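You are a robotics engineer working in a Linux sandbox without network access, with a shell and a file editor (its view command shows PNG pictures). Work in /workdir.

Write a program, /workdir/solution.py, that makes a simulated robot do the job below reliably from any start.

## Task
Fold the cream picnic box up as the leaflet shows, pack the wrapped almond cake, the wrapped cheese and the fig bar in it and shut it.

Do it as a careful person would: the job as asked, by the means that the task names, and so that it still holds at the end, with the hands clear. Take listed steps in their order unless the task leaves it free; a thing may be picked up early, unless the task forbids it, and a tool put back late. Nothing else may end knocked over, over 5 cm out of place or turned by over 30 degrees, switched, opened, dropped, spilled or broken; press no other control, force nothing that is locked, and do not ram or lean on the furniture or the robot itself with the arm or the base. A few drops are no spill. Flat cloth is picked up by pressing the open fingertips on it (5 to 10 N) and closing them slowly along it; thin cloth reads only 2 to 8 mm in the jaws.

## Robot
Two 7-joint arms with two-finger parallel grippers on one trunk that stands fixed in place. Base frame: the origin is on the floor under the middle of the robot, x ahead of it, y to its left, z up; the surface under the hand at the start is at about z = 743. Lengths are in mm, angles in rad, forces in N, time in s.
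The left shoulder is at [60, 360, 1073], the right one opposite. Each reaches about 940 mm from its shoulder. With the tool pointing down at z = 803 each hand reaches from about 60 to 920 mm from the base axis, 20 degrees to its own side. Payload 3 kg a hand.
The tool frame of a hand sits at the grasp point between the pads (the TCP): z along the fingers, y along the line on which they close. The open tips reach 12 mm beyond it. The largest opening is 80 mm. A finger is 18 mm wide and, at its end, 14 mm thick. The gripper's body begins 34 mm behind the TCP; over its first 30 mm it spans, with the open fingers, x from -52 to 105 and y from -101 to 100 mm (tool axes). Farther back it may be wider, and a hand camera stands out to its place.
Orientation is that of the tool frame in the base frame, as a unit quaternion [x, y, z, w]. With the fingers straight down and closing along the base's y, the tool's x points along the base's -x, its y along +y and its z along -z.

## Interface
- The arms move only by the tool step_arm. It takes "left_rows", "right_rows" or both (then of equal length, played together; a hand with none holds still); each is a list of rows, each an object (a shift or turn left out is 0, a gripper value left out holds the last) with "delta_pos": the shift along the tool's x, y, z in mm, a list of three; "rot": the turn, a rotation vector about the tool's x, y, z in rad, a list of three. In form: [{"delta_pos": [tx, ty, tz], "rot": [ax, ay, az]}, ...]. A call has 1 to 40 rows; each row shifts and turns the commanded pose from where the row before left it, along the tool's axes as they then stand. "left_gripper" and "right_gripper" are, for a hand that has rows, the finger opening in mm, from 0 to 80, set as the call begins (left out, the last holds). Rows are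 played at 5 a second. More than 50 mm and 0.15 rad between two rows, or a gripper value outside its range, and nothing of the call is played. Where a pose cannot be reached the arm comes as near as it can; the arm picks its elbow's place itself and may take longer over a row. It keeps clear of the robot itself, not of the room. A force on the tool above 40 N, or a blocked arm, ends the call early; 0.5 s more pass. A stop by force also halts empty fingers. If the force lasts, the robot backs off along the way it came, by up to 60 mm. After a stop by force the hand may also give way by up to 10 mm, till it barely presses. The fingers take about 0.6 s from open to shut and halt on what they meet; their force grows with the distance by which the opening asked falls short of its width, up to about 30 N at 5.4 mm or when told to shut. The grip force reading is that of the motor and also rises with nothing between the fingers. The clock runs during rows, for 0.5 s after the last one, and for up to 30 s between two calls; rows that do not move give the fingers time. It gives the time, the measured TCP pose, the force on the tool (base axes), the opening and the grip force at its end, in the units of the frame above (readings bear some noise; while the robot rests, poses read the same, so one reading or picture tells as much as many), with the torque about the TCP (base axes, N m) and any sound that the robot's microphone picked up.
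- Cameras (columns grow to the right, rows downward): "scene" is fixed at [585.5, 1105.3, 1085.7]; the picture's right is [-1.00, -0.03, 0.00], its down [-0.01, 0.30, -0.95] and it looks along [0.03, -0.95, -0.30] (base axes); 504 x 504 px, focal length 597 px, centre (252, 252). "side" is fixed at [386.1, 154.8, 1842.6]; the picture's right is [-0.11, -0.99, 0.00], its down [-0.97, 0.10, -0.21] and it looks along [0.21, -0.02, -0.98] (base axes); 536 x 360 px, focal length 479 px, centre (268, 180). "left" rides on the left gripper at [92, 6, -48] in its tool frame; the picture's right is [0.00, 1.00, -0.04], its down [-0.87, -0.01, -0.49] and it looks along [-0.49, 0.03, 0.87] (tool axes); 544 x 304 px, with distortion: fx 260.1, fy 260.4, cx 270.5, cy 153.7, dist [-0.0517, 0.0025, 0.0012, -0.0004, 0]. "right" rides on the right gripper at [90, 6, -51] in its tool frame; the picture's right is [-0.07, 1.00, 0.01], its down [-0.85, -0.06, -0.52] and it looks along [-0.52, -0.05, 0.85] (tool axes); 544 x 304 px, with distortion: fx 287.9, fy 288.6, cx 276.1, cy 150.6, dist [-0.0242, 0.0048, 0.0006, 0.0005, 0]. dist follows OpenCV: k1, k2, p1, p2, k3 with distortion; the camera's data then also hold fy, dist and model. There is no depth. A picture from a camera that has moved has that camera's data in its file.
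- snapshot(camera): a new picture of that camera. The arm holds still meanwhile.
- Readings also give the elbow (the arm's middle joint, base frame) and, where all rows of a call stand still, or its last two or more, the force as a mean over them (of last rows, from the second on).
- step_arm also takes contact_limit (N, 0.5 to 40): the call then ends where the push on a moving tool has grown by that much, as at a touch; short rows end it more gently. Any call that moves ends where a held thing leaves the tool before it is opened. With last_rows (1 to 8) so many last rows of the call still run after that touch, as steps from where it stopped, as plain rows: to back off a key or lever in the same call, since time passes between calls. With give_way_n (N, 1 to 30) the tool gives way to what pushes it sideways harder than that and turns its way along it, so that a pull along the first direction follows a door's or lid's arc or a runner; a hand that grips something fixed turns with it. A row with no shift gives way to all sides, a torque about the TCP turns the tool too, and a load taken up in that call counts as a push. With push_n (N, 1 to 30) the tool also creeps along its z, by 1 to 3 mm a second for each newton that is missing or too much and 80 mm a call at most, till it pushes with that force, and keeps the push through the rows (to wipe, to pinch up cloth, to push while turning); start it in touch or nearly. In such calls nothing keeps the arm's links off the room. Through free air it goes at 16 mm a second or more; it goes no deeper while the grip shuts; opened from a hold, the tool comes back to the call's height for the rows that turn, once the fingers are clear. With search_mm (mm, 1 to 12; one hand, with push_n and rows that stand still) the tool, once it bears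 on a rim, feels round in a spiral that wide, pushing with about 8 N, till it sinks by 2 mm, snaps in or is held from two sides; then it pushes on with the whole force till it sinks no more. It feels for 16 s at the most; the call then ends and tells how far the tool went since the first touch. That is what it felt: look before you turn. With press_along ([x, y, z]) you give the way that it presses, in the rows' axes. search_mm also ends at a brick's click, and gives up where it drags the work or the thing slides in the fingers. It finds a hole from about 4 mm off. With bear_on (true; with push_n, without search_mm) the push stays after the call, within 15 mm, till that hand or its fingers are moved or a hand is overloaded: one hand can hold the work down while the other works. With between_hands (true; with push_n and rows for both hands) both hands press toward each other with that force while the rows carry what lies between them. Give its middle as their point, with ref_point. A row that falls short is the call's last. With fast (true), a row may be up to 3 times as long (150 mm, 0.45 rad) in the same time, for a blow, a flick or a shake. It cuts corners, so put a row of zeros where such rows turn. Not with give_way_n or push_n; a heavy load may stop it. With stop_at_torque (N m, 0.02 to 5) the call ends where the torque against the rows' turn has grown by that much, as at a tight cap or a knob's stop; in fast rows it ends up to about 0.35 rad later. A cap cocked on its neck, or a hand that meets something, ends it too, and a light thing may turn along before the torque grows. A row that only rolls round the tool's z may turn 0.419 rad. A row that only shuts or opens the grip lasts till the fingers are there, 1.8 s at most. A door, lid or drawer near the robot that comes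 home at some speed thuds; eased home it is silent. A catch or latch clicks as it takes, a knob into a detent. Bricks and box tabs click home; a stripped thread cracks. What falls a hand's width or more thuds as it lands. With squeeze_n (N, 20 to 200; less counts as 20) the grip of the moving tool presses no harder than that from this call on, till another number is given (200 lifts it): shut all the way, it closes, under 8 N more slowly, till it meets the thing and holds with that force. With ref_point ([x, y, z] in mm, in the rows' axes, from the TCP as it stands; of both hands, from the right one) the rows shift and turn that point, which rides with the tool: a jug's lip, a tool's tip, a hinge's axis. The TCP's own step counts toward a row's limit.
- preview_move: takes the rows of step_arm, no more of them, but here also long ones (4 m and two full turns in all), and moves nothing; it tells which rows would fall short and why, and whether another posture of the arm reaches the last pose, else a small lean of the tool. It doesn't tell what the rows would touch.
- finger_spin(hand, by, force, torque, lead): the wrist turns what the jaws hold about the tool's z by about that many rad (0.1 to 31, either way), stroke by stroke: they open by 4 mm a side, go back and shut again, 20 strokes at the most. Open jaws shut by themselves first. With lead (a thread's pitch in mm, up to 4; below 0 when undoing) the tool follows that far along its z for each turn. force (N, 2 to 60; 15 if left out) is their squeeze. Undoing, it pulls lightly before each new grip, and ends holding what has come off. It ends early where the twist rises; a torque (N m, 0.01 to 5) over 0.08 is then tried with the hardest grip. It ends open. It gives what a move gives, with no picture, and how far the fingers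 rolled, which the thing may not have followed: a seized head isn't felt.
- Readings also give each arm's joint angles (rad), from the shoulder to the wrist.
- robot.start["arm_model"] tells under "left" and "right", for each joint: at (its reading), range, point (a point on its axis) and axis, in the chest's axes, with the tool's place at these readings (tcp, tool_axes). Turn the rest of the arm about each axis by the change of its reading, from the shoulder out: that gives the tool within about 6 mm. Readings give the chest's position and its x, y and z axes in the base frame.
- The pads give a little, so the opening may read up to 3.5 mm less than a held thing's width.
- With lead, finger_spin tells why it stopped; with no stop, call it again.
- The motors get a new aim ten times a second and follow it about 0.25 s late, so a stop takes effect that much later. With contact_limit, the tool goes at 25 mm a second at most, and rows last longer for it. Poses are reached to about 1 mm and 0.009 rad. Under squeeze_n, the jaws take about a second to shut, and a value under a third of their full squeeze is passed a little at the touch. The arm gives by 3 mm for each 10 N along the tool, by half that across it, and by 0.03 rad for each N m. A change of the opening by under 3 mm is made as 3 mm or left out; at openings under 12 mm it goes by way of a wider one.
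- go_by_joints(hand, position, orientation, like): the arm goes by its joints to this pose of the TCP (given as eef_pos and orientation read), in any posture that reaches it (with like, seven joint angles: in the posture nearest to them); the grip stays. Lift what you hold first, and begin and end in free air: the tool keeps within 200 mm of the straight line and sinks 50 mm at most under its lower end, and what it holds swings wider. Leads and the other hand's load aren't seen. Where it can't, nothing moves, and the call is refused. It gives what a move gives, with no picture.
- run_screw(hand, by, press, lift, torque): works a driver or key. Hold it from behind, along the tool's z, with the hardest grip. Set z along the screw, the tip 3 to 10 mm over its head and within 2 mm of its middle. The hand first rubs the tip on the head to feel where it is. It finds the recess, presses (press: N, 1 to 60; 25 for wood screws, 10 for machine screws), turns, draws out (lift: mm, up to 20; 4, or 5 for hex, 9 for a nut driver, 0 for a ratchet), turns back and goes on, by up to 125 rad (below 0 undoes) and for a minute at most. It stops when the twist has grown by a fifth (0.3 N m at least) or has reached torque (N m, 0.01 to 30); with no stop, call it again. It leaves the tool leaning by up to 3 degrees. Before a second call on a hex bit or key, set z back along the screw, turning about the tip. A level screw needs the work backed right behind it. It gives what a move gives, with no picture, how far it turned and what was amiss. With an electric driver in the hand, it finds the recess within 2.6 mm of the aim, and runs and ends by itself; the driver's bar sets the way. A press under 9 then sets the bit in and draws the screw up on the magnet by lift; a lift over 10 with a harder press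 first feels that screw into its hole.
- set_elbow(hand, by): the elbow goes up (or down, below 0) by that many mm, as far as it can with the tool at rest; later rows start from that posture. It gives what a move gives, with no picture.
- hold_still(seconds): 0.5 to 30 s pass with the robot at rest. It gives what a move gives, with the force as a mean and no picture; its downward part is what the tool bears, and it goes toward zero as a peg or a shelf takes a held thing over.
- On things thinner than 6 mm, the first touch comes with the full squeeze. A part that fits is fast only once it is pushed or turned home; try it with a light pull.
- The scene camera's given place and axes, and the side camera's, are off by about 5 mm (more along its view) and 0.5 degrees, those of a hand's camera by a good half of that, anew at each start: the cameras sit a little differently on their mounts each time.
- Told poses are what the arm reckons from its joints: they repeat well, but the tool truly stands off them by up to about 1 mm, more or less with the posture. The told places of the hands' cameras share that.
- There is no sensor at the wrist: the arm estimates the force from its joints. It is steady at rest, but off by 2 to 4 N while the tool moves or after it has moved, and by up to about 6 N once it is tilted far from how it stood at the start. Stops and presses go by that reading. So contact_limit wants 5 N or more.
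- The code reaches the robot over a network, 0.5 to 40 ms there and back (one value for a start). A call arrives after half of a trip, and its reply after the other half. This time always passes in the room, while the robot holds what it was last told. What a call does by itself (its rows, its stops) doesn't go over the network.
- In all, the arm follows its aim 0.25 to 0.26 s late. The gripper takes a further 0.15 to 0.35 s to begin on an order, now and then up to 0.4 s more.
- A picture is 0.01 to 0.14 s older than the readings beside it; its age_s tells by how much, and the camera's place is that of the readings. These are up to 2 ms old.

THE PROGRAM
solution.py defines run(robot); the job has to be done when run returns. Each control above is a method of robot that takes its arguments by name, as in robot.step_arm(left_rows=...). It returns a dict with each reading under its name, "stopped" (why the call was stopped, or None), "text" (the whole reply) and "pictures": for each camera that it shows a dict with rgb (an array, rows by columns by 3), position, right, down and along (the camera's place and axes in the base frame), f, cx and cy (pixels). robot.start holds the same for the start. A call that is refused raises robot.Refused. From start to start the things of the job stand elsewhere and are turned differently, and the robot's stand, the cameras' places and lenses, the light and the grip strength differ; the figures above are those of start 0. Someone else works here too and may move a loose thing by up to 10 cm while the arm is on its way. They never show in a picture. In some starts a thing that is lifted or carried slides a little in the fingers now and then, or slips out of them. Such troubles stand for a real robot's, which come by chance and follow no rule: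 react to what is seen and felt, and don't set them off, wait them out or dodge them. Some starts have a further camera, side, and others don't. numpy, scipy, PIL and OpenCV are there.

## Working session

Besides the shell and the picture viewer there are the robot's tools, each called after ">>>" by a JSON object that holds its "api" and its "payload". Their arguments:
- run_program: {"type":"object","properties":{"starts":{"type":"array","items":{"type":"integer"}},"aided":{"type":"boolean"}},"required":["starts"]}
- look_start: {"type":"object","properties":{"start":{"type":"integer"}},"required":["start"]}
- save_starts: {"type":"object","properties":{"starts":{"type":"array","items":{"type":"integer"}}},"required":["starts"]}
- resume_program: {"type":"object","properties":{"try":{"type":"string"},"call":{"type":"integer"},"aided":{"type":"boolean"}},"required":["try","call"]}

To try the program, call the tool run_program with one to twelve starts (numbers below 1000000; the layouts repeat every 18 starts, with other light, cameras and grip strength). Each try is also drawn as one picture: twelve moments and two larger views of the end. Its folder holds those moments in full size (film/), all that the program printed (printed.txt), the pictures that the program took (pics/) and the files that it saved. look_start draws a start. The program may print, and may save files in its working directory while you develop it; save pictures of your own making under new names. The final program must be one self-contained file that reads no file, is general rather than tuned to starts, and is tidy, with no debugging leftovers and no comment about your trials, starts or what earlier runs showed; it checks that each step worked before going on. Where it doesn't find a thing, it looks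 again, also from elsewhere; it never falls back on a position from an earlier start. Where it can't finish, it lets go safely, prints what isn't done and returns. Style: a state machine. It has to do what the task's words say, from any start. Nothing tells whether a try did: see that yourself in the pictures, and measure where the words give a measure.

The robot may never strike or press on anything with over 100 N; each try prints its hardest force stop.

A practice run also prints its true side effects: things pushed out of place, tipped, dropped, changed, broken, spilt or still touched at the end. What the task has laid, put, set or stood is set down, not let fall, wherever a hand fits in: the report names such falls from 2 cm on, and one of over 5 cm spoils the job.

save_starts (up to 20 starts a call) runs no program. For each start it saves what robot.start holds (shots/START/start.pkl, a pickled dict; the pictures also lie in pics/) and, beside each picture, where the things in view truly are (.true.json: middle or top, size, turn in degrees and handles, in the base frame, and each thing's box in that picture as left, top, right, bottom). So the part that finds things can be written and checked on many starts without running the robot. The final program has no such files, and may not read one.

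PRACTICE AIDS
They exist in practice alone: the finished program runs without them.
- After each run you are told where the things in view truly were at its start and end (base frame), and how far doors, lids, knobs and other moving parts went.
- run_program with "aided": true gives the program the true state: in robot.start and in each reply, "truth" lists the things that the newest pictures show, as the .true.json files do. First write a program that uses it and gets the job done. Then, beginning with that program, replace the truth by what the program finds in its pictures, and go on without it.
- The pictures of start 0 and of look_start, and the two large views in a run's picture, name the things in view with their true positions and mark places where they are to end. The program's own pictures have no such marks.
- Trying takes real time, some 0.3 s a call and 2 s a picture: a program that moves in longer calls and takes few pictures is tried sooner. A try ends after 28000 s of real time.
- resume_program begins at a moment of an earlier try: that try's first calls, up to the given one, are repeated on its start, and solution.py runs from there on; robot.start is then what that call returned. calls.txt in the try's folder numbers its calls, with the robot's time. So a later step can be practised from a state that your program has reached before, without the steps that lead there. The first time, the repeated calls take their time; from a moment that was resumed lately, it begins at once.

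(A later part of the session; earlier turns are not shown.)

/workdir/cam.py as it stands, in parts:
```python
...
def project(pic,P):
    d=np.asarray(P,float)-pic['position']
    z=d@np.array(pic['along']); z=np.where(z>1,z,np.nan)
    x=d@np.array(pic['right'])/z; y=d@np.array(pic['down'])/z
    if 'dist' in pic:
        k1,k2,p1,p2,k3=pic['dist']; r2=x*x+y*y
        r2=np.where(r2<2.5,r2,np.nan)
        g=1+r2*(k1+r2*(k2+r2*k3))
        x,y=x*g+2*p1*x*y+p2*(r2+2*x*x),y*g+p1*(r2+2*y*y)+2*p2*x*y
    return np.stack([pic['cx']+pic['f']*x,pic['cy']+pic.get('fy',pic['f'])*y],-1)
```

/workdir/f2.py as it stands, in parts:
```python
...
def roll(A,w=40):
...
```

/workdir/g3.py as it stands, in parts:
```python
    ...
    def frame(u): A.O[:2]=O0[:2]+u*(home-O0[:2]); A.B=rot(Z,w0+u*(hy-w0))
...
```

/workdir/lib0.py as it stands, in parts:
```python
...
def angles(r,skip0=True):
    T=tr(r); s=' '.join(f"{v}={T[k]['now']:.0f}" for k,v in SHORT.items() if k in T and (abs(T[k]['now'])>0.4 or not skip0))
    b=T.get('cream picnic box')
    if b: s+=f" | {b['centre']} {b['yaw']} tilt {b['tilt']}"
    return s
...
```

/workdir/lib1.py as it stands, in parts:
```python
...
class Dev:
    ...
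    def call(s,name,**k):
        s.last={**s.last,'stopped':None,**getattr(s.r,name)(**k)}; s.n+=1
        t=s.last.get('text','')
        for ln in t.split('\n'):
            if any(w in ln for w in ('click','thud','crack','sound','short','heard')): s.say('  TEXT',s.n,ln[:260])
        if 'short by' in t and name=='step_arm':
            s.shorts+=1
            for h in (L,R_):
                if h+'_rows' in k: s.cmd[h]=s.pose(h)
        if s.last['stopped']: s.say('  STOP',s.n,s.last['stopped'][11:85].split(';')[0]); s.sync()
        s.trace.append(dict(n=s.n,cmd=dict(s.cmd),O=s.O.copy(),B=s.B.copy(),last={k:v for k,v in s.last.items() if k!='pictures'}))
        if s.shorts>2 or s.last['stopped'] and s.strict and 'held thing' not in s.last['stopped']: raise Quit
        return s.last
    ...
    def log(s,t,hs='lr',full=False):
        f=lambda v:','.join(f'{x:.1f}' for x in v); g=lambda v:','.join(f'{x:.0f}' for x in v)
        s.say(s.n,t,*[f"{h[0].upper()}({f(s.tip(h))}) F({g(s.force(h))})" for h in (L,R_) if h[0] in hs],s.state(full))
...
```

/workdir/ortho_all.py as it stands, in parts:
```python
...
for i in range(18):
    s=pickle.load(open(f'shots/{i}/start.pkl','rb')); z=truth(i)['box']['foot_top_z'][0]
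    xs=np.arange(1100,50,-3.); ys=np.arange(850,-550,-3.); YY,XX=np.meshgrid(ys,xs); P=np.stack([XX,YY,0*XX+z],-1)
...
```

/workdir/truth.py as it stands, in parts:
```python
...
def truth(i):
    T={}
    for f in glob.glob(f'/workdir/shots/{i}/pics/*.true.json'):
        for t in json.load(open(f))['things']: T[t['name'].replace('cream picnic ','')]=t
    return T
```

```bash
cd /workdir
ls shots/3 shots/3/pics; cat cam.py truth.py; python3 - <<'EOF'
import pickle,numpy as np,cv2
from PIL import Image
rows=[]
for i in range(18):
    s=pickle.load(open(f'shots/{i}/start.pkl','rb'))
    a=cv2.resize(np.asarray(s['pictures']['left']['rgb'],np.uint8),(322,180),interpolation=cv2.INTER_AREA)
    b=np.asarray(s['pictures']['scene']['rgb'],np.uint8); p=s['pictures']['scene']
    print(i,b.shape,np.round(p['position']),round(p['f']),list(s['pictures']),np.round(s['left_eef_pos']),np.round(s['right_eef_pos']))
    b=cv2.resize(b,(180,180),interpolation=cv2.INTER_AREA)
    t=np.hstack([a,b]).copy(); cv2.putText(t,str(i),(4,16),0,.6,(255,0,0),2); rows.append(t)
Image.fromarray(np.vstack([np.hstack(rows[i:i+3]) for i in range(0,18,3)])).save('v/all.png')
EOF
```

```text
shots/3:
pics
start.pkl

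shots/3/pics:
000_left.json
000_left.png
000_left.true.json
000_right.json
000_right.png
000_right.true.json
000_scene.json
000_scene.png
000_scene.true.json
000_side.json
000_side.png
000_side.true.json
import numpy as np, cv2
def project(pic,P):
    d=np.asarray(P,float)-pic['position']
    z=d@np.array(pic['along']); z=np.where(z>1,z,np.nan)
    x=d@np.array(pic['right'])/z; y=d@np.array(pic['down'])/z
    if 'dist' in pic:
        k1,k2,p1,p2,k3=pic['dist']; r2=x*x+y*y
        r2=np.where(r2<2.5,r2,np.nan)
        g=1+r2*(k1+r2*(k2+r2*k3))
        x,y=x*g+2*p1*x*y+p2*(r2+2*x*x),y*g+p1*(r2+2*y*y)+2*p2*x*y
    return np.stack([pic['cx']+pic['f']*x,pic['cy']+pic.get('fy',pic['f'])*y],-1)
import json,glob
def truth(i):
    T={}
    for f in glob.glob(f'/workdir/shots/{i}/pics/*.true.json'):
        for t in json.load(open(f))['things']: T[t['name'].replace('cream picnic ','')]=t
    return T
0 (504, 504, 3) [ 586. 1105. 1086.] 597 ['scene', 'right', 'left', 'side'] [ 608.  336. 1044.] [ 633. -284.  999.]
1 (504, 504, 3) [ 416. 1060. 1299.] 516 ['scene', 'right', 'left', 'side'] [ 469.  257. 1071.] [ 583. -200. 1061.]
2 (504, 504, 3) [ 105.  857. 1210.] 448 ['scene', 'right', 'left', 'side'] [596. 288. 993.] [ 603. -207. 1076.]
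3 (504, 504, 3) [-169. 1145. 1423.] 692 ['scene', 'right', 'left', 'side'] [ 520.  293. 1020.] [ 645. -176.  989.]
4 (504, 504, 3) [  17.  860. 1226.] 501 ['scene', 'right', 'left', 'side'] [530. 166. 970.] [ 505. -223.  989.]
5 (504, 504, 3) [ 297. 1205. 1376.] 692 ['scene', 'right', 'left', 'side'] [480.  73. 988.] [ 580. -345. 1002.]
6 (504, 504, 3) [ 152. -644. 1140.] 507 ['scene', 'right', 'left', 'side'] [ 605.  227. 1081.] [ 570. -281. 1035.]
7 (504, 504, 3) [  52. 1016. 1095.] 546 ['scene', 'right', 'left', 'side'] [ 460.  283. 1016.] [ 538. -196. 1072.]
8 (504, 504, 3) [ 452.  874. 1207.] 426 ['scene', 'right', 'left', 'side'] [ 568.  197. 1070.] [ 568. -386. 1074.]
9 (504, 504, 3) [ 182. 1017. 1175.] 497 ['scene', 'right', 'left', 'side'] [583. 316. 978.] [ 527. -167. 1074.]
10 (504, 504, 3) [ 298.  984. 1168.] 563 ['scene', 'right', 'left', 'side'] [ 667.  156. 1068.] [ 516. -310.  980.]
11 (504, 504, 3) [ 360.  994. 1121.] 442 ['scene', 'right', 'left', 'side'] [ 576.  144. 1042.] [ 592. -264. 1023.]
12 (504, 504, 3) [ 159.  952. 1215.] 487 ['scene', 'right', 'left', 'side'] [ 560.  290. 1016.] [ 647. -243. 1003.]
13 (504, 504, 3) [ 177.  970. 1189.] 504 ['scene', 'right', 'left', 'side'] [ 506.  222. 1019.] [ 555. -282. 1024.]
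14 (504, 504, 3) [ 307. 1111. 1229.] 540 ['scene', 'right', 'left', 'side'] [ 482.  279. 1066.] [ 675. -155. 1044.]
15 (504, 504, 3) [  36.  881. 1222.] 465 ['scene', 'right', 'left', 'side'] [620. 265. 973.] [ 506. -150. 1054.]
16 (504, 504, 3) [ -39.  907. 1138.] 442 ['scene', 'right', 'left', 'side'] [614. 234. 978.] [ 518. -180. 1051.]
17 (504, 504, 3) [  16.  790. 1283.] 530 ['scene', 'right', 'left', 'side'] [ 506.  186. 1039.] [ 525. -290. 1037.]
```

View /workdir/v/all.png

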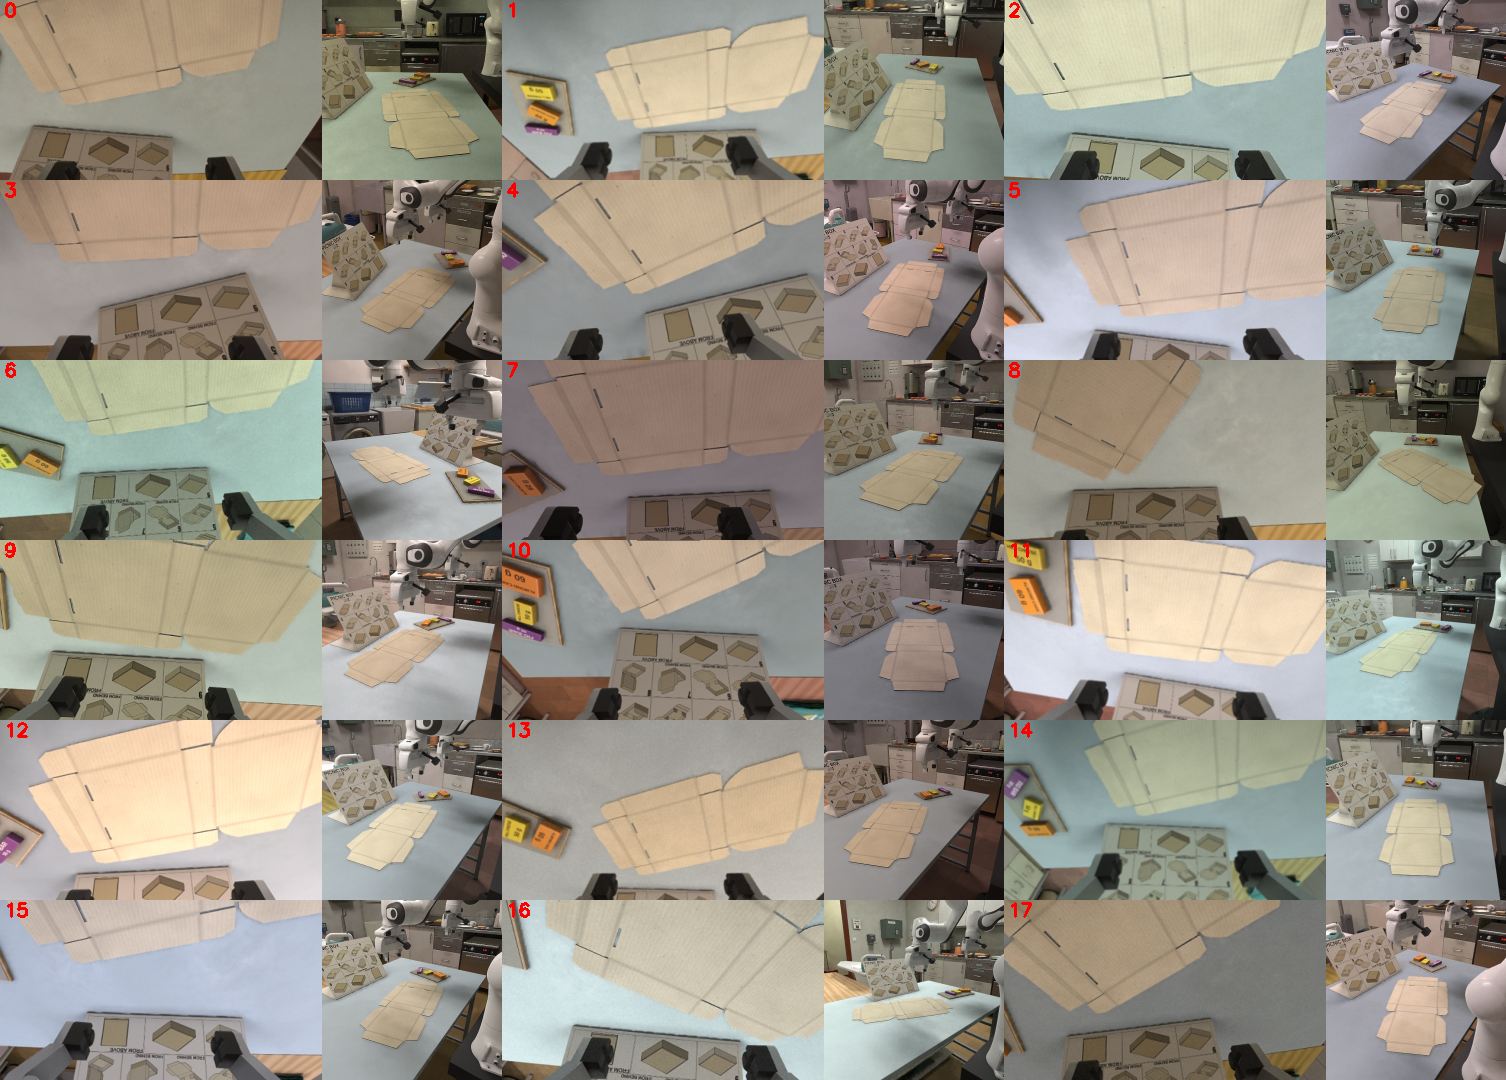

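```bash
mkdir -p /workdir/src && cd /workdir && cat > src/a_head.py <<'EOF'
"""Fold the cream picnic box, pack the three foods into it and shut it.

Lengths are in mm, angles in degrees, forces in N. The box frame has its origin on the table under the
middle of the floor panel, y toward the lid and z up. The job is the state machine in class Job.
"""
import re

import cv2
import numpy as np
from scipy.ndimage import gaussian_filter1d, map_coordinates
from scipy.optimize import least_squares
from scipy.spatial.transform import Rotation

LEFT, RIGHT, SCENE = "left", "right", "scene"
HANDS = (LEFT, RIGHT)
X, Y, Z = UPRIGHT = np.eye(3)
DOWN = np.diag([-1.0, 1.0, -1.0])
TIP = (0, 0, 12)        # the middle of the fingertips, in tool axes
FINGER_HALF = 8.6       # half a fingertip's width
SHOULDER = {LEFT: np.array([60.0, 360.0]), RIGHT: np.array([60.0, -360.0])}
NOMINAL_TABLE = 743.0


class Setback(Exception):
    """A move was stopped, or a check found that a step has not worked."""


# ---------------------------------------------------------------- geometry

def sind(angle):
    return np.sin(np.radians(angle))


def cosd(angle):
    return np.cos(np.radians(angle))


def rot(axis, angle):
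    return cv2.Rodrigues(np.asarray(axis, float) * np.radians(angle))[0]


def rotvec(turn):
    return Rotation.from_matrix(turn).as_rotvec()


def wrap(angle, middle=0.0, period=360.0):
    return (angle - middle + period / 2) % period + middle - period / 2


def sweep(first, last, step):
    """Even steps from first to last, none longer than step."""
    return np.linspace(first, last, int(np.ceil(abs(last - first) / step)) + 1)


class Frame:
    """A level frame: an origin and a turn about the vertical."""

    def __init__(self, origin, yaw):
        self.origin, self.yaw, self.axes = np.array(origin, float), float(yaw), rot(Z, yaw)

    def world(self, points):
        return self.origin + np.asarray(points, float) @ self.axes.T

    def local(self, points):
        return (np.asarray(points, float) - self.origin) @ self.axes

    def pose(self, point, turn=UPRIGHT, tool_point=TIP):
        """The TCP pose that puts tool_point at point, with the downward hand turned by turn."""
        axes = self.axes @ turn @ DOWN
        return self.world(point) - axes @ np.asarray(tool_point, float), axes

    def toward(self, place, share=1.0):
        """This frame, moved by that share of the way to place = (x, y, yaw)."""
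        goal = np.array([place[0], place[1], self.origin[2]])
        return Frame(self.origin + share * (goal - self.origin), self.yaw + share * (place[2] - self.yaw))


# ---------------------------------------------------------------- the box

CARD = 3.0                                  # thickness; the creases lie half way up
SIDE_X, SIDE_DEPTH, EAR_Y = 96.5, 51.5, 98.0
WING_X, WING_DEPTH = 91.5, 43.7
FRONT_Y, TOP_Y, INNER_Y = -101.6, -152.5, -159.3
BACK_Y, LID_Y, FLAP_Y = 101.5, 152.4, 345.5
RIM_Y = -98.2                               # the middle of the doubled front wall


def cut_pattern():
    """The flat blank: {panel: (parent, point on its crease, direction away from the crease, outline)}."""
    def strip(half0, y0, half1, y1):
        return [(-half0, y0), (half0, y0), (half1, y1), (-half1, y1)]

    panels = {
        "floor": (None, None, None, strip(SIDE_X, FRONT_Y, SIDE_X, BACK_Y)),
        "front": ("floor", (0, FRONT_Y), -Y, strip(99, FRONT_Y, 99, TOP_Y)),
        "top": ("front", (0, TOP_Y), -Y, strip(95, TOP_Y, 95, INNER_Y)),
        "inner": ("top", (0, INNER_Y), -Y, strip(95, INNER_Y, 91.5, -210)),
        "back": ("floor", (0, BACK_Y), Y, strip(97, BACK_Y, 97, LID_Y)),
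        "lid": ("back", (0, LID_Y), Y, strip(WING_X, LID_Y, WING_X, FLAP_Y)),
        "flap": ("lid", (0, FLAP_Y), Y, strip(88, FLAP_Y, 76, 388)),
    }
    wing = [(157, 0), (158, 9), (163, 18), (173, 28), (187, 37), (203, 45), (320, 45), (337, 0)]
    for side, s in (("near", -1), ("far", 1)):
        x0, x1 = s * SIDE_X, s * (SIDE_X + SIDE_DEPTH)
        panels[side + " side"] = ("floor", (x0, 0), s * X, [(x0, -EAR_Y), (x1, -EAR_Y), (x1, EAR_Y), (x0, EAR_Y)])
        panels[side + " wing"] = ("lid", (s * WING_X, 0), s * X, [(s * (WING_X + r), y) for y, r in wing])
        for end, e, tip in (("front", -1, 160), ("back", 1, 155)):
            ear = [(100, EAR_Y), (146, EAR_Y), (146, tip - 20), (136, tip), (100, tip)]
            panels[f"{side} {end} ear"] = (side + " side", (0, e * EAR_Y), e * Y, [(s * x, e * y) for x, y in ear])
    return panels


PANELS = cut_pattern()


def folded(panel, points, folds):
    """Where points of a panel of the flat blank lie in the box frame, for these crease angles."""
    points = np.asarray(points, float)
    while PANELS[panel][0]:
        parent, crease, outward, _ = PANELS[panel]
        if folds.get(panel):
            pivot = np.array([*crease, CARD / 2])
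            points = pivot + (points - pivot) @ rot((outward[1], -outward[0], 0), folds[panel]).T
        panel = parent
    return points


def along_outline(outline, spacing):
    """Points along a polygon, and the direction of the edge at each."""
    points, directions = [], []
    corners = np.asarray(outline, float)
    for a, b in zip(corners, np.roll(corners, -1, 0)):
        length = np.linalg.norm(b - a)
        count = max(1, int(length / spacing))
        points += [a + (b - a) * (i + 0.5) / count for i in range(count)]
        directions += [(b - a) / length] * count
    return np.array(points), np.array(directions)


def at_height(points, z):
    points = np.asarray(points, float)
    return np.column_stack([points, np.broadcast_to(z, len(points))])

EOF
cat > src/b_vision.py <<'EOF'

# ---------------------------------------------------------------- vision

def lookup(image, pixels):
    """The image's values at these pixels; NaN outside the picture."""
    pixels = np.nan_to_num(pixels, nan=-9.0)
    return map_coordinates(image, [pixels[..., 1], pixels[..., 0]], order=1, cval=np.nan)


def unit_normals(steps):
    normals = np.stack([steps[..., 1], -steps[..., 0]], -1)
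    return normals / (np.linalg.norm(normals, axis=-1, keepdims=True) + 1e-9)


class View:
    """A picture with its camera. mounts holds each camera's shift and turn against its told place."""

    def __init__(self, camera, picture, mounts):
        self.camera, self.mounts = camera, mounts
        self.rgb = np.asarray(picture["rgb"], np.float32)
        self.position = np.array(picture["position"], float)
        self.axes = np.array([picture["right"], picture["down"], picture["along"]], float).T
        self.focal = np.array([picture["f"], picture.get("fy") or picture["f"]], float)
        self.centre = np.array([picture["cx"], picture["cy"]], float) - 0.5
        self.distortion = picture["dist"] if picture.get("dist") is not None else np.zeros(5)
        smooth = cv2.GaussianBlur(self.rgb, (0, 0), 1.0) + 10
        self.warmth = np.log(smooth[..., 0] / smooth[..., 2])      # the card is warmer than the table

    def placement(self):
        mount = self.mounts[self.camera]
        return self.position + self.axes @ mount[:3], self.axes @ rot(mount[3:], 1)

    def project(self, points):
        position, axes = self.placement()
        seen = (points - position) @ axes
        depth = np.where(seen[..., 2] > 5, seen[..., 2], np.nan)
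        x, y = seen[..., 0] / depth, seen[..., 1] / depth
        k1, k2, p1, p2, k3 = self.distortion
        r2 = np.minimum(x * x + y * y, 2.5)
        gain = 1 + r2 * (k1 + r2 * (k2 + r2 * k3))
        bent = [x * gain + 2 * p1 * x * y + p2 * (r2 + 2 * x * x), y * gain + p1 * (r2 + 2 * y * y) + 2 * p2 * x * y]
        return self.centre + self.focal * np.stack(bent, -1)

    def cover(self, solids):
        """The part of the picture that these convex solids cover."""
        mask = np.zeros(self.rgb.shape[:2], np.uint8)
        for corners in solids:
            pixels = self.project(corners)
            pixels = pixels[np.isfinite(pixels).all(1)]
            if len(pixels) > 2:
                hull = cv2.convexHull(np.round(np.clip(pixels, -3000, 3000) * 8).astype(np.int32))
                cv2.fillConvexPoly(mask, hull, 1, shift=3)
        return mask.astype(np.float32)


class Silhouette:
    """The points on the card's edges that a view shows against the background."""

    def __init__(self, view, frame, folds, spacing=7):
        def pixels(panel, points):
            return view.project(frame.world(folded(panel, points, folds)))

        mask = view.cover(frame.world(folded(name, np.vstack([at_height(p[3], 0), at_height(p[3], CARD)]), folds))
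                          for name, p in PANELS.items())
        self.view, self.points, self.directions = view, {}, {}
        for name, panel in PANELS.items():
            points, directions = along_outline(panel[3], spacing)
            lower, upper = pixels(name, at_height(points, 0)), pixels(name, at_height(points, CARD))
            normals = unit_normals(pixels(name, at_height(points + directions, 0)) - lower)
            kept, ways = [], []
            for sign in (1, -1):
                on_top = np.sum((upper - lower) * normals, 1) * sign > 0
                edge = np.where(on_top[:, None], upper, lower)
                inside, near, far = (lookup(mask, edge + sign * d * normals) for d in (-3, 2, 6))
                free = (inside > 0.9) & (near < 0.1) & (far < 0.1)
                kept.append(at_height(points, CARD * on_top)[free])
                ways.append(at_height(sign * directions, 0)[free])
            self.points[name], self.directions[name] = np.vstack(kept), np.vstack(ways)
        self.panel = np.concatenate([[name] * len(points) for name, points in self.points.items()])
        self.normals = unit_normals(self.pixels(frame, folds, 1) - self.pixels(frame, folds))
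        self.found = None

    def local(self, folds, ahead=0):
        return np.vstack([folded(name, points + ahead * self.directions[name], folds)
                          for name, points in self.points.items()])

    def pixels(self, frame, folds, ahead=0):
        return self.view.project(frame.world(self.local(folds, ahead)))

    def search(self, frame, folds, reach):
        """Look for the card's edge within reach pixels of each point."""
        start = self.pixels(frame, folds)
        offsets = np.arange(-reach - 3, reach + 3.1, 0.5)
        lines = start[:, None] + offsets[:, None] * self.normals[:, None]
        beside = unit_normals(self.normals)[:, None]
        red, blue = (sum(lookup(self.view.rgb[..., c], lines + d * beside) for d in (-1.2, 0, 1.2)) + 15 for c in (0, 2))
        ratio = np.min(gaussian_filter1d(red, 3, axis=1) / gaussian_filter1d(blue, 3, axis=1), 1, keepdims=True)
        card = (red - ratio * blue) / np.max(red, 1, keepdims=True)
        where, steepness = steepest_fall(card, offsets)
        self.found = start + np.where((steepness > 0.025) & (abs(where) <= reach), where, np.nan)[:, None] * self.normals

    def misses(self, frame, folds):
        return np.sum((self.found - self.pixels(frame, folds)) * self.normals, 1)


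def steepest_fall(profiles, offsets):
    """For each profile: the offset at which it falls most steeply, and that slope."""
    step = offsets[1] - offsets[0]
    slope = np.nan_to_num(-gaussian_filter1d(profiles, 2, axis=1, order=1, mode="nearest") / step)
    peak = np.argmax(slope[:, 1:-1], 1) + 1
    before, top, after = (slope[np.arange(len(slope)), peak + i] for i in (-1, 0, 1))
    return offsets[peak] + step * np.clip((after - before) / (2 * (2 * top - before - after) + 1e-9), -1, 1), top


def scan_for_box(view, frame, folds, shift, turn):
    """The frame, within that shift and turn of the given one, in which the box's outline fits a view best."""
    outline = Silhouette(view, frame, folds, spacing=14)
    points, ahead = outline.local(folds), outline.local(folds, 1)
    steps = sweep(-shift, shift, 12)
    origins = frame.origin + np.array([(x, y, 0) for x in steps for y in steps])
    best = (-np.inf, frame)
    for yaw in frame.yaw + sweep(-turn, turn, 4):
        turned = Frame(frame.origin, yaw)
        normals = unit_normals(view.project(turned.world(ahead)) - view.project(turned.world(points)))
        pixels = view.project(origins[:, None] + points @ turned.axes.T)
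        contrast = lookup(view.warmth, pixels - 4 * normals) - lookup(view.warmth, pixels + 4 * normals)
        scores = np.clip(np.nan_to_num(contrast), -0.2, 0.2).sum(1)
        if scores.max() > best[0]:
            best = (scores.max(), Frame(origins[scores.argmax()], yaw))
    return best[1]


class Sighting:
    """The box's frame and the angles of its loose creases, fitted to the card's outline in some views.

    With table_doubt (mm) the table's height and the cameras' mounts are fitted as well."""

    def __init__(self, views, frame, folds, loose=(), table_doubt=None, reaches=(12, 6, 3)):
        self.frame, self.folds = frame, dict(folds)
        mounts = views[0].mounts
        cameras = sorted({view.camera for view in views}) if table_doubt else []
        doubts = [300, 300, table_doubt or 0.01, 90] + [15] * len(loose)
        for camera in cameras:
            doubts += [5, 5, 8, 0.5, 0.5, 0.5] if camera == SCENE else [3, 3, 4, 0.3, 0.3, 0.3]
        doubts = np.array(doubts, float)
        state = np.concatenate([np.zeros(4 + len(loose))] + [mounts[camera] for camera in cameras])

        def residuals(values):
            self.frame = Frame(frame.origin + values[:3], frame.yaw + values[3])
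            self.folds.update({name: folds.get(name, 0) + change for name, change in zip(loose, values[4:])})
            mounts.update(zip(cameras, values[4 + len(loose):].reshape(-1, 6)))
            misses = np.nan_to_num(np.concatenate([o.misses(self.frame, self.folds) for o in self.outlines]))
            return np.concatenate([0.7 * misses / (1 + (misses / slack) ** 2) ** 0.4, values / doubts])

        for reach in reaches:
            slack = reach / 3
            self.outlines = [Silhouette(view, self.frame, self.folds) for view in views]
            for outline in self.outlines:
                outline.search(self.frame, self.folds, reach)
            state = least_squares(residuals, state, method="lm", x_scale=np.minimum(doubts, 3), ftol=1e-4).x
            residuals(state)

    def agreement(self, *panels):
        """The share of the outline (of these panels, or of all) that lies where the fit puts it."""
        hits = np.concatenate([(abs(o.misses(self.frame, self.folds)) < 1.6)[np.isin(o.panel, panels or list(PANELS))]
                               for o in self.outlines])
        return hits.sum() / max(len(hits), 8)

EOF
cat > v1.py <<'EOF'
import pickle,time,sys
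exec(open('src/a_head.py').read()+open('src/b_vision.py').read())
from truth import truth
np.set_printoptions(precision=1,suppress=True,linewidth=200)
for i in list(range(19))+[21,26,34,35,39,44,1001,1002,5003]:
    s=pickle.load(open(f'shots/{i}/start.pkl','rb')); m={c:np.zeros(6) for c in (LEFT,RIGHT,SCENE)}
    V={c:View(c,s['pictures'][c],m) for c in m}; t=truth(i)['box']; t0=time.time()
    f=scan_for_box(V[SCENE],Frame((570,190,743),0),{},240,88); t1=time.time()
    S=Sighting([V[SCENE]],f,{}); a=S.agreement()
    S2=Sighting([V[SCENE],V[LEFT]],S.frame,{},table_doubt=10,reaches=(30,12,6,3))
    e=lambda f:np.r_[f.origin-t['centre']+(0,0,1.7),f.yaw-t['yaw']]
    cam=[Rotation.from_quat(s[h+'_orientation']).as_matrix().T@(V[h].position-s[h+'_eef_pos']) for h in HANDS]
    tilt=[round(np.degrees(np.arccos(-V[h].axes[2,2]))) for h in HANDS]
    F=Frame(t['centre'],t['yaw']); n=F.world((-153,0,0))[:2]-SHOULDER[LEFT]; fa=F.world((153,0,0))[:2]-SHOULDER[LEFT]
    print(i,e(S.frame),f'{a:.2f}',e(S2.frame),f'{S2.agreement():.2f} {t1-t0:.1f}s {time.time()-t1:.1f}s',*[c.round().astype(int) for c in cam],tilt,round((n[0]*fa[1]-n[1]*fa[0])/np.linalg.norm(fa)))
EOF
python3 v1.py
```

```text
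0 [ 7.3 -7.9  0.7  0.4] 0.98 [-4.2 -2.2 -0.3  0.1] 0.97 0.7s 0.2s [ 92   6 -48] [ 89   4 -51] [29, 32] 100
1 [ -2.8 -11.6  -6.3  -0. ] 0.97 [-0.2  0.9  1.4 -0.2] 0.99 0.8s 0.2s [ 88   0 -53] [ 93   3 -53] [33, 36] 67
2 [ 4.4 -3.3 -3.3  0.3] 0.81 [-1.2  2.5  0.8  0.1] 0.99 0.7s 0.2s [ 86  -3 -47] [ 88  -1 -51] [33, 31] 117
3 [ -5.4 -15.6   3.7  -0.8] 0.97 [ 0.8  4.3  6.5 -0.3] 0.98 0.7s 0.2s [ 86  -4 -48] [ 89  -4 -50] [34, 36] 99
4 [-6.1  9.4  9.7 -0.1] 0.46 [3.2 3.8 0.8 0.3] 0.97 0.7s 0.2s [ 86   4 -50] [ 88  -4 -52] [35, 37] 166
5 [3.9 6.3 4.7 0.3] 0.90 [ 2.1  3.2 -2.7  0.1] 0.97 0.7s 0.2s [ 92  -5 -49] [ 83   3 -50] [35, 34] 137
6 [ 6.8 14.9 -1.3 -0.6] 0.79 [ 2.2  5.5 -1.8 -0. ] 0.98 0.7s 0.2s [ 96   1 -53] [ 94  -3 -53] [36, 30] 88
7 [-4.2 -0.5  1.7 -0.9] 0.68 [ 3.   4.   2.4 -0.3] 0.97 0.7s 0.2s [ 87   6 -48] [ 86   3 -50] [39, 37] 83
8 [-12.   34.8  10.7   0.5] 0.42 [-0.4 -1.3 -2.  -0.2] 0.93 0.7s 0.2s [ 95   2 -54] [ 85   2 -48] [33, 34] 282
9 [-5.1  7.9  4.7 -0.8] 0.97 [-3.3  5.7  5.2 -0.7] 0.97 0.7s 0.2s [ 92   6 -51] [ 86   2 -49] [36, 33] 45
10 [  5.7 -16.3   4.7  -0.2] 0.93 [-0.8 -4.6  2.7 -0.3] 0.98 0.7s 0.2s [ 93  -3 -51] [ 90  -4 -50] [36, 39] 158
11 [  6.5 -14.   -1.3   0.4] 0.97 [ 5.5 -1.2 -0.6  0.4] 0.94 0.7s 0.2s [ 84  -1 -49] [ 85  -5 -50] [33, 32] 74
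12 [-8.8 -4.7 -0.3 -0.9] 0.95 [-0.4  0.3 -0.  -0.5] 0.98 0.8s 0.2s [ 92  -1 -48] [ 93   4 -53] [30, 38] 86
13 [ 7.1 -0.1  6.7 -0.5] 0.97 [ 4.2  4.4 -2.8 -0.5] 1.00 0.7s 0.2s [ 93  -4 -49] [ 83   1 -50] [29, 37] 121
14 [-12.  -16.    3.7  -0.3] 0.80 [-2.2 -1.3 -0.1  0.2] 0.98 0.7s 0.2s [ 91  -6 -47] [ 88  -3 -48] [38, 34] 82
15 [8.2 2.3 2.7 0.2] 0.99 [-0.8  2.2 -0.2 -0. ] 0.98 0.7s 0.2s [ 90  -4 -51] [ 92  -2 -51] [39, 31] 135
16 [26.6 -8.7  0.7  0.5] 0.81 [1.4 2.9 2.5 0.2] 0.98 0.7s 0.2s [ 91  -2 -53] [ 86  -1 -50] [37, 33] -63
17 [ 6.9 -6.1 -0.3  0.4] 0.98 [0.1 1.5 1.3 0.3] 0.99 0.7s 0.2s [ 89  -5 -51] [ 89   0 -50] [35, 30] 223
18 [ 0.6 -6.3  0.7 -0.4] 1.00 [-0.1  0.1  3.1 -0.1] 0.97 0.7s 0.2s [ 93  -3 -51] [ 85   4 -51] [31, 34] 100
21 [ 4.7 -7.4  3.7 -0.6] 0.47 [ 0.4  6.2 -0.7 -0.3] 0.98 0.7s 0.2s [ 90   6 -52] [ 94   2 -52] [32, 35] 99
26 [-15.9 -41.8  10.7  -0.3] 0.44 [-2.9 -1.   3.5 -0.3] 0.97 0.7s 0.2s [ 93  -4 -53] [ 93   4 -53] [30, 34] 282
34 [ 18.2 -11.4   0.7   1. ] 0.79 [3.1 1.5 4.7 0.2] 0.98 0.7s 0.2s [ 88  -2 -54] [ 88  -3 -53] [34, 37] -63
35 [ 8.6 -1.2 -0.3  0. ] 0.68 [0.  2.7 3.5 0.6] 1.00 0.7s 0.2s [ 90   1 -53] [ 90  -3 -49] [30, 30] 223
39 [-10.3   3.8   3.7  -1.4] 1.00 [-0.4  2.5 -0.7 -0.4] 0.98 0.7s 0.2s [ 90   4 -49] [ 90   2 -51] [38, 39] 99
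44 [-27.2  25.8  10.7   0. ] 0.43 [-3.6  0.6 -3.  -0.1] 0.92 0.7s 0.2s [ 87  -4 -49] [ 95  -7 -53] [35, 35] 282
1001 [-6.7  8.5 -1.3 -0. ] 0.94 [-1.9  8.7 -1.1  0.3] 0.96 0.7s 0.2s [ 86  -5 -47] [ 92  -3 -54] [33, 36] 74
1002 [  4.2 -12.8  -0.3  -0.3] 1.00 [ 2.3  1.9  1.9 -0.5] 0.97 0.7s 0.2s [ 85  -1 -50] [ 90   0 -53] [32, 38] 86
5003 [ 9.1 -0.1 -0.3  0.3] 1.00 [ 1.6  1.2 -1.8  0.4] 0.98 0.7s 0.2s [ 91   6 -50] [ 94  -6 -53] [33, 31] 223
```

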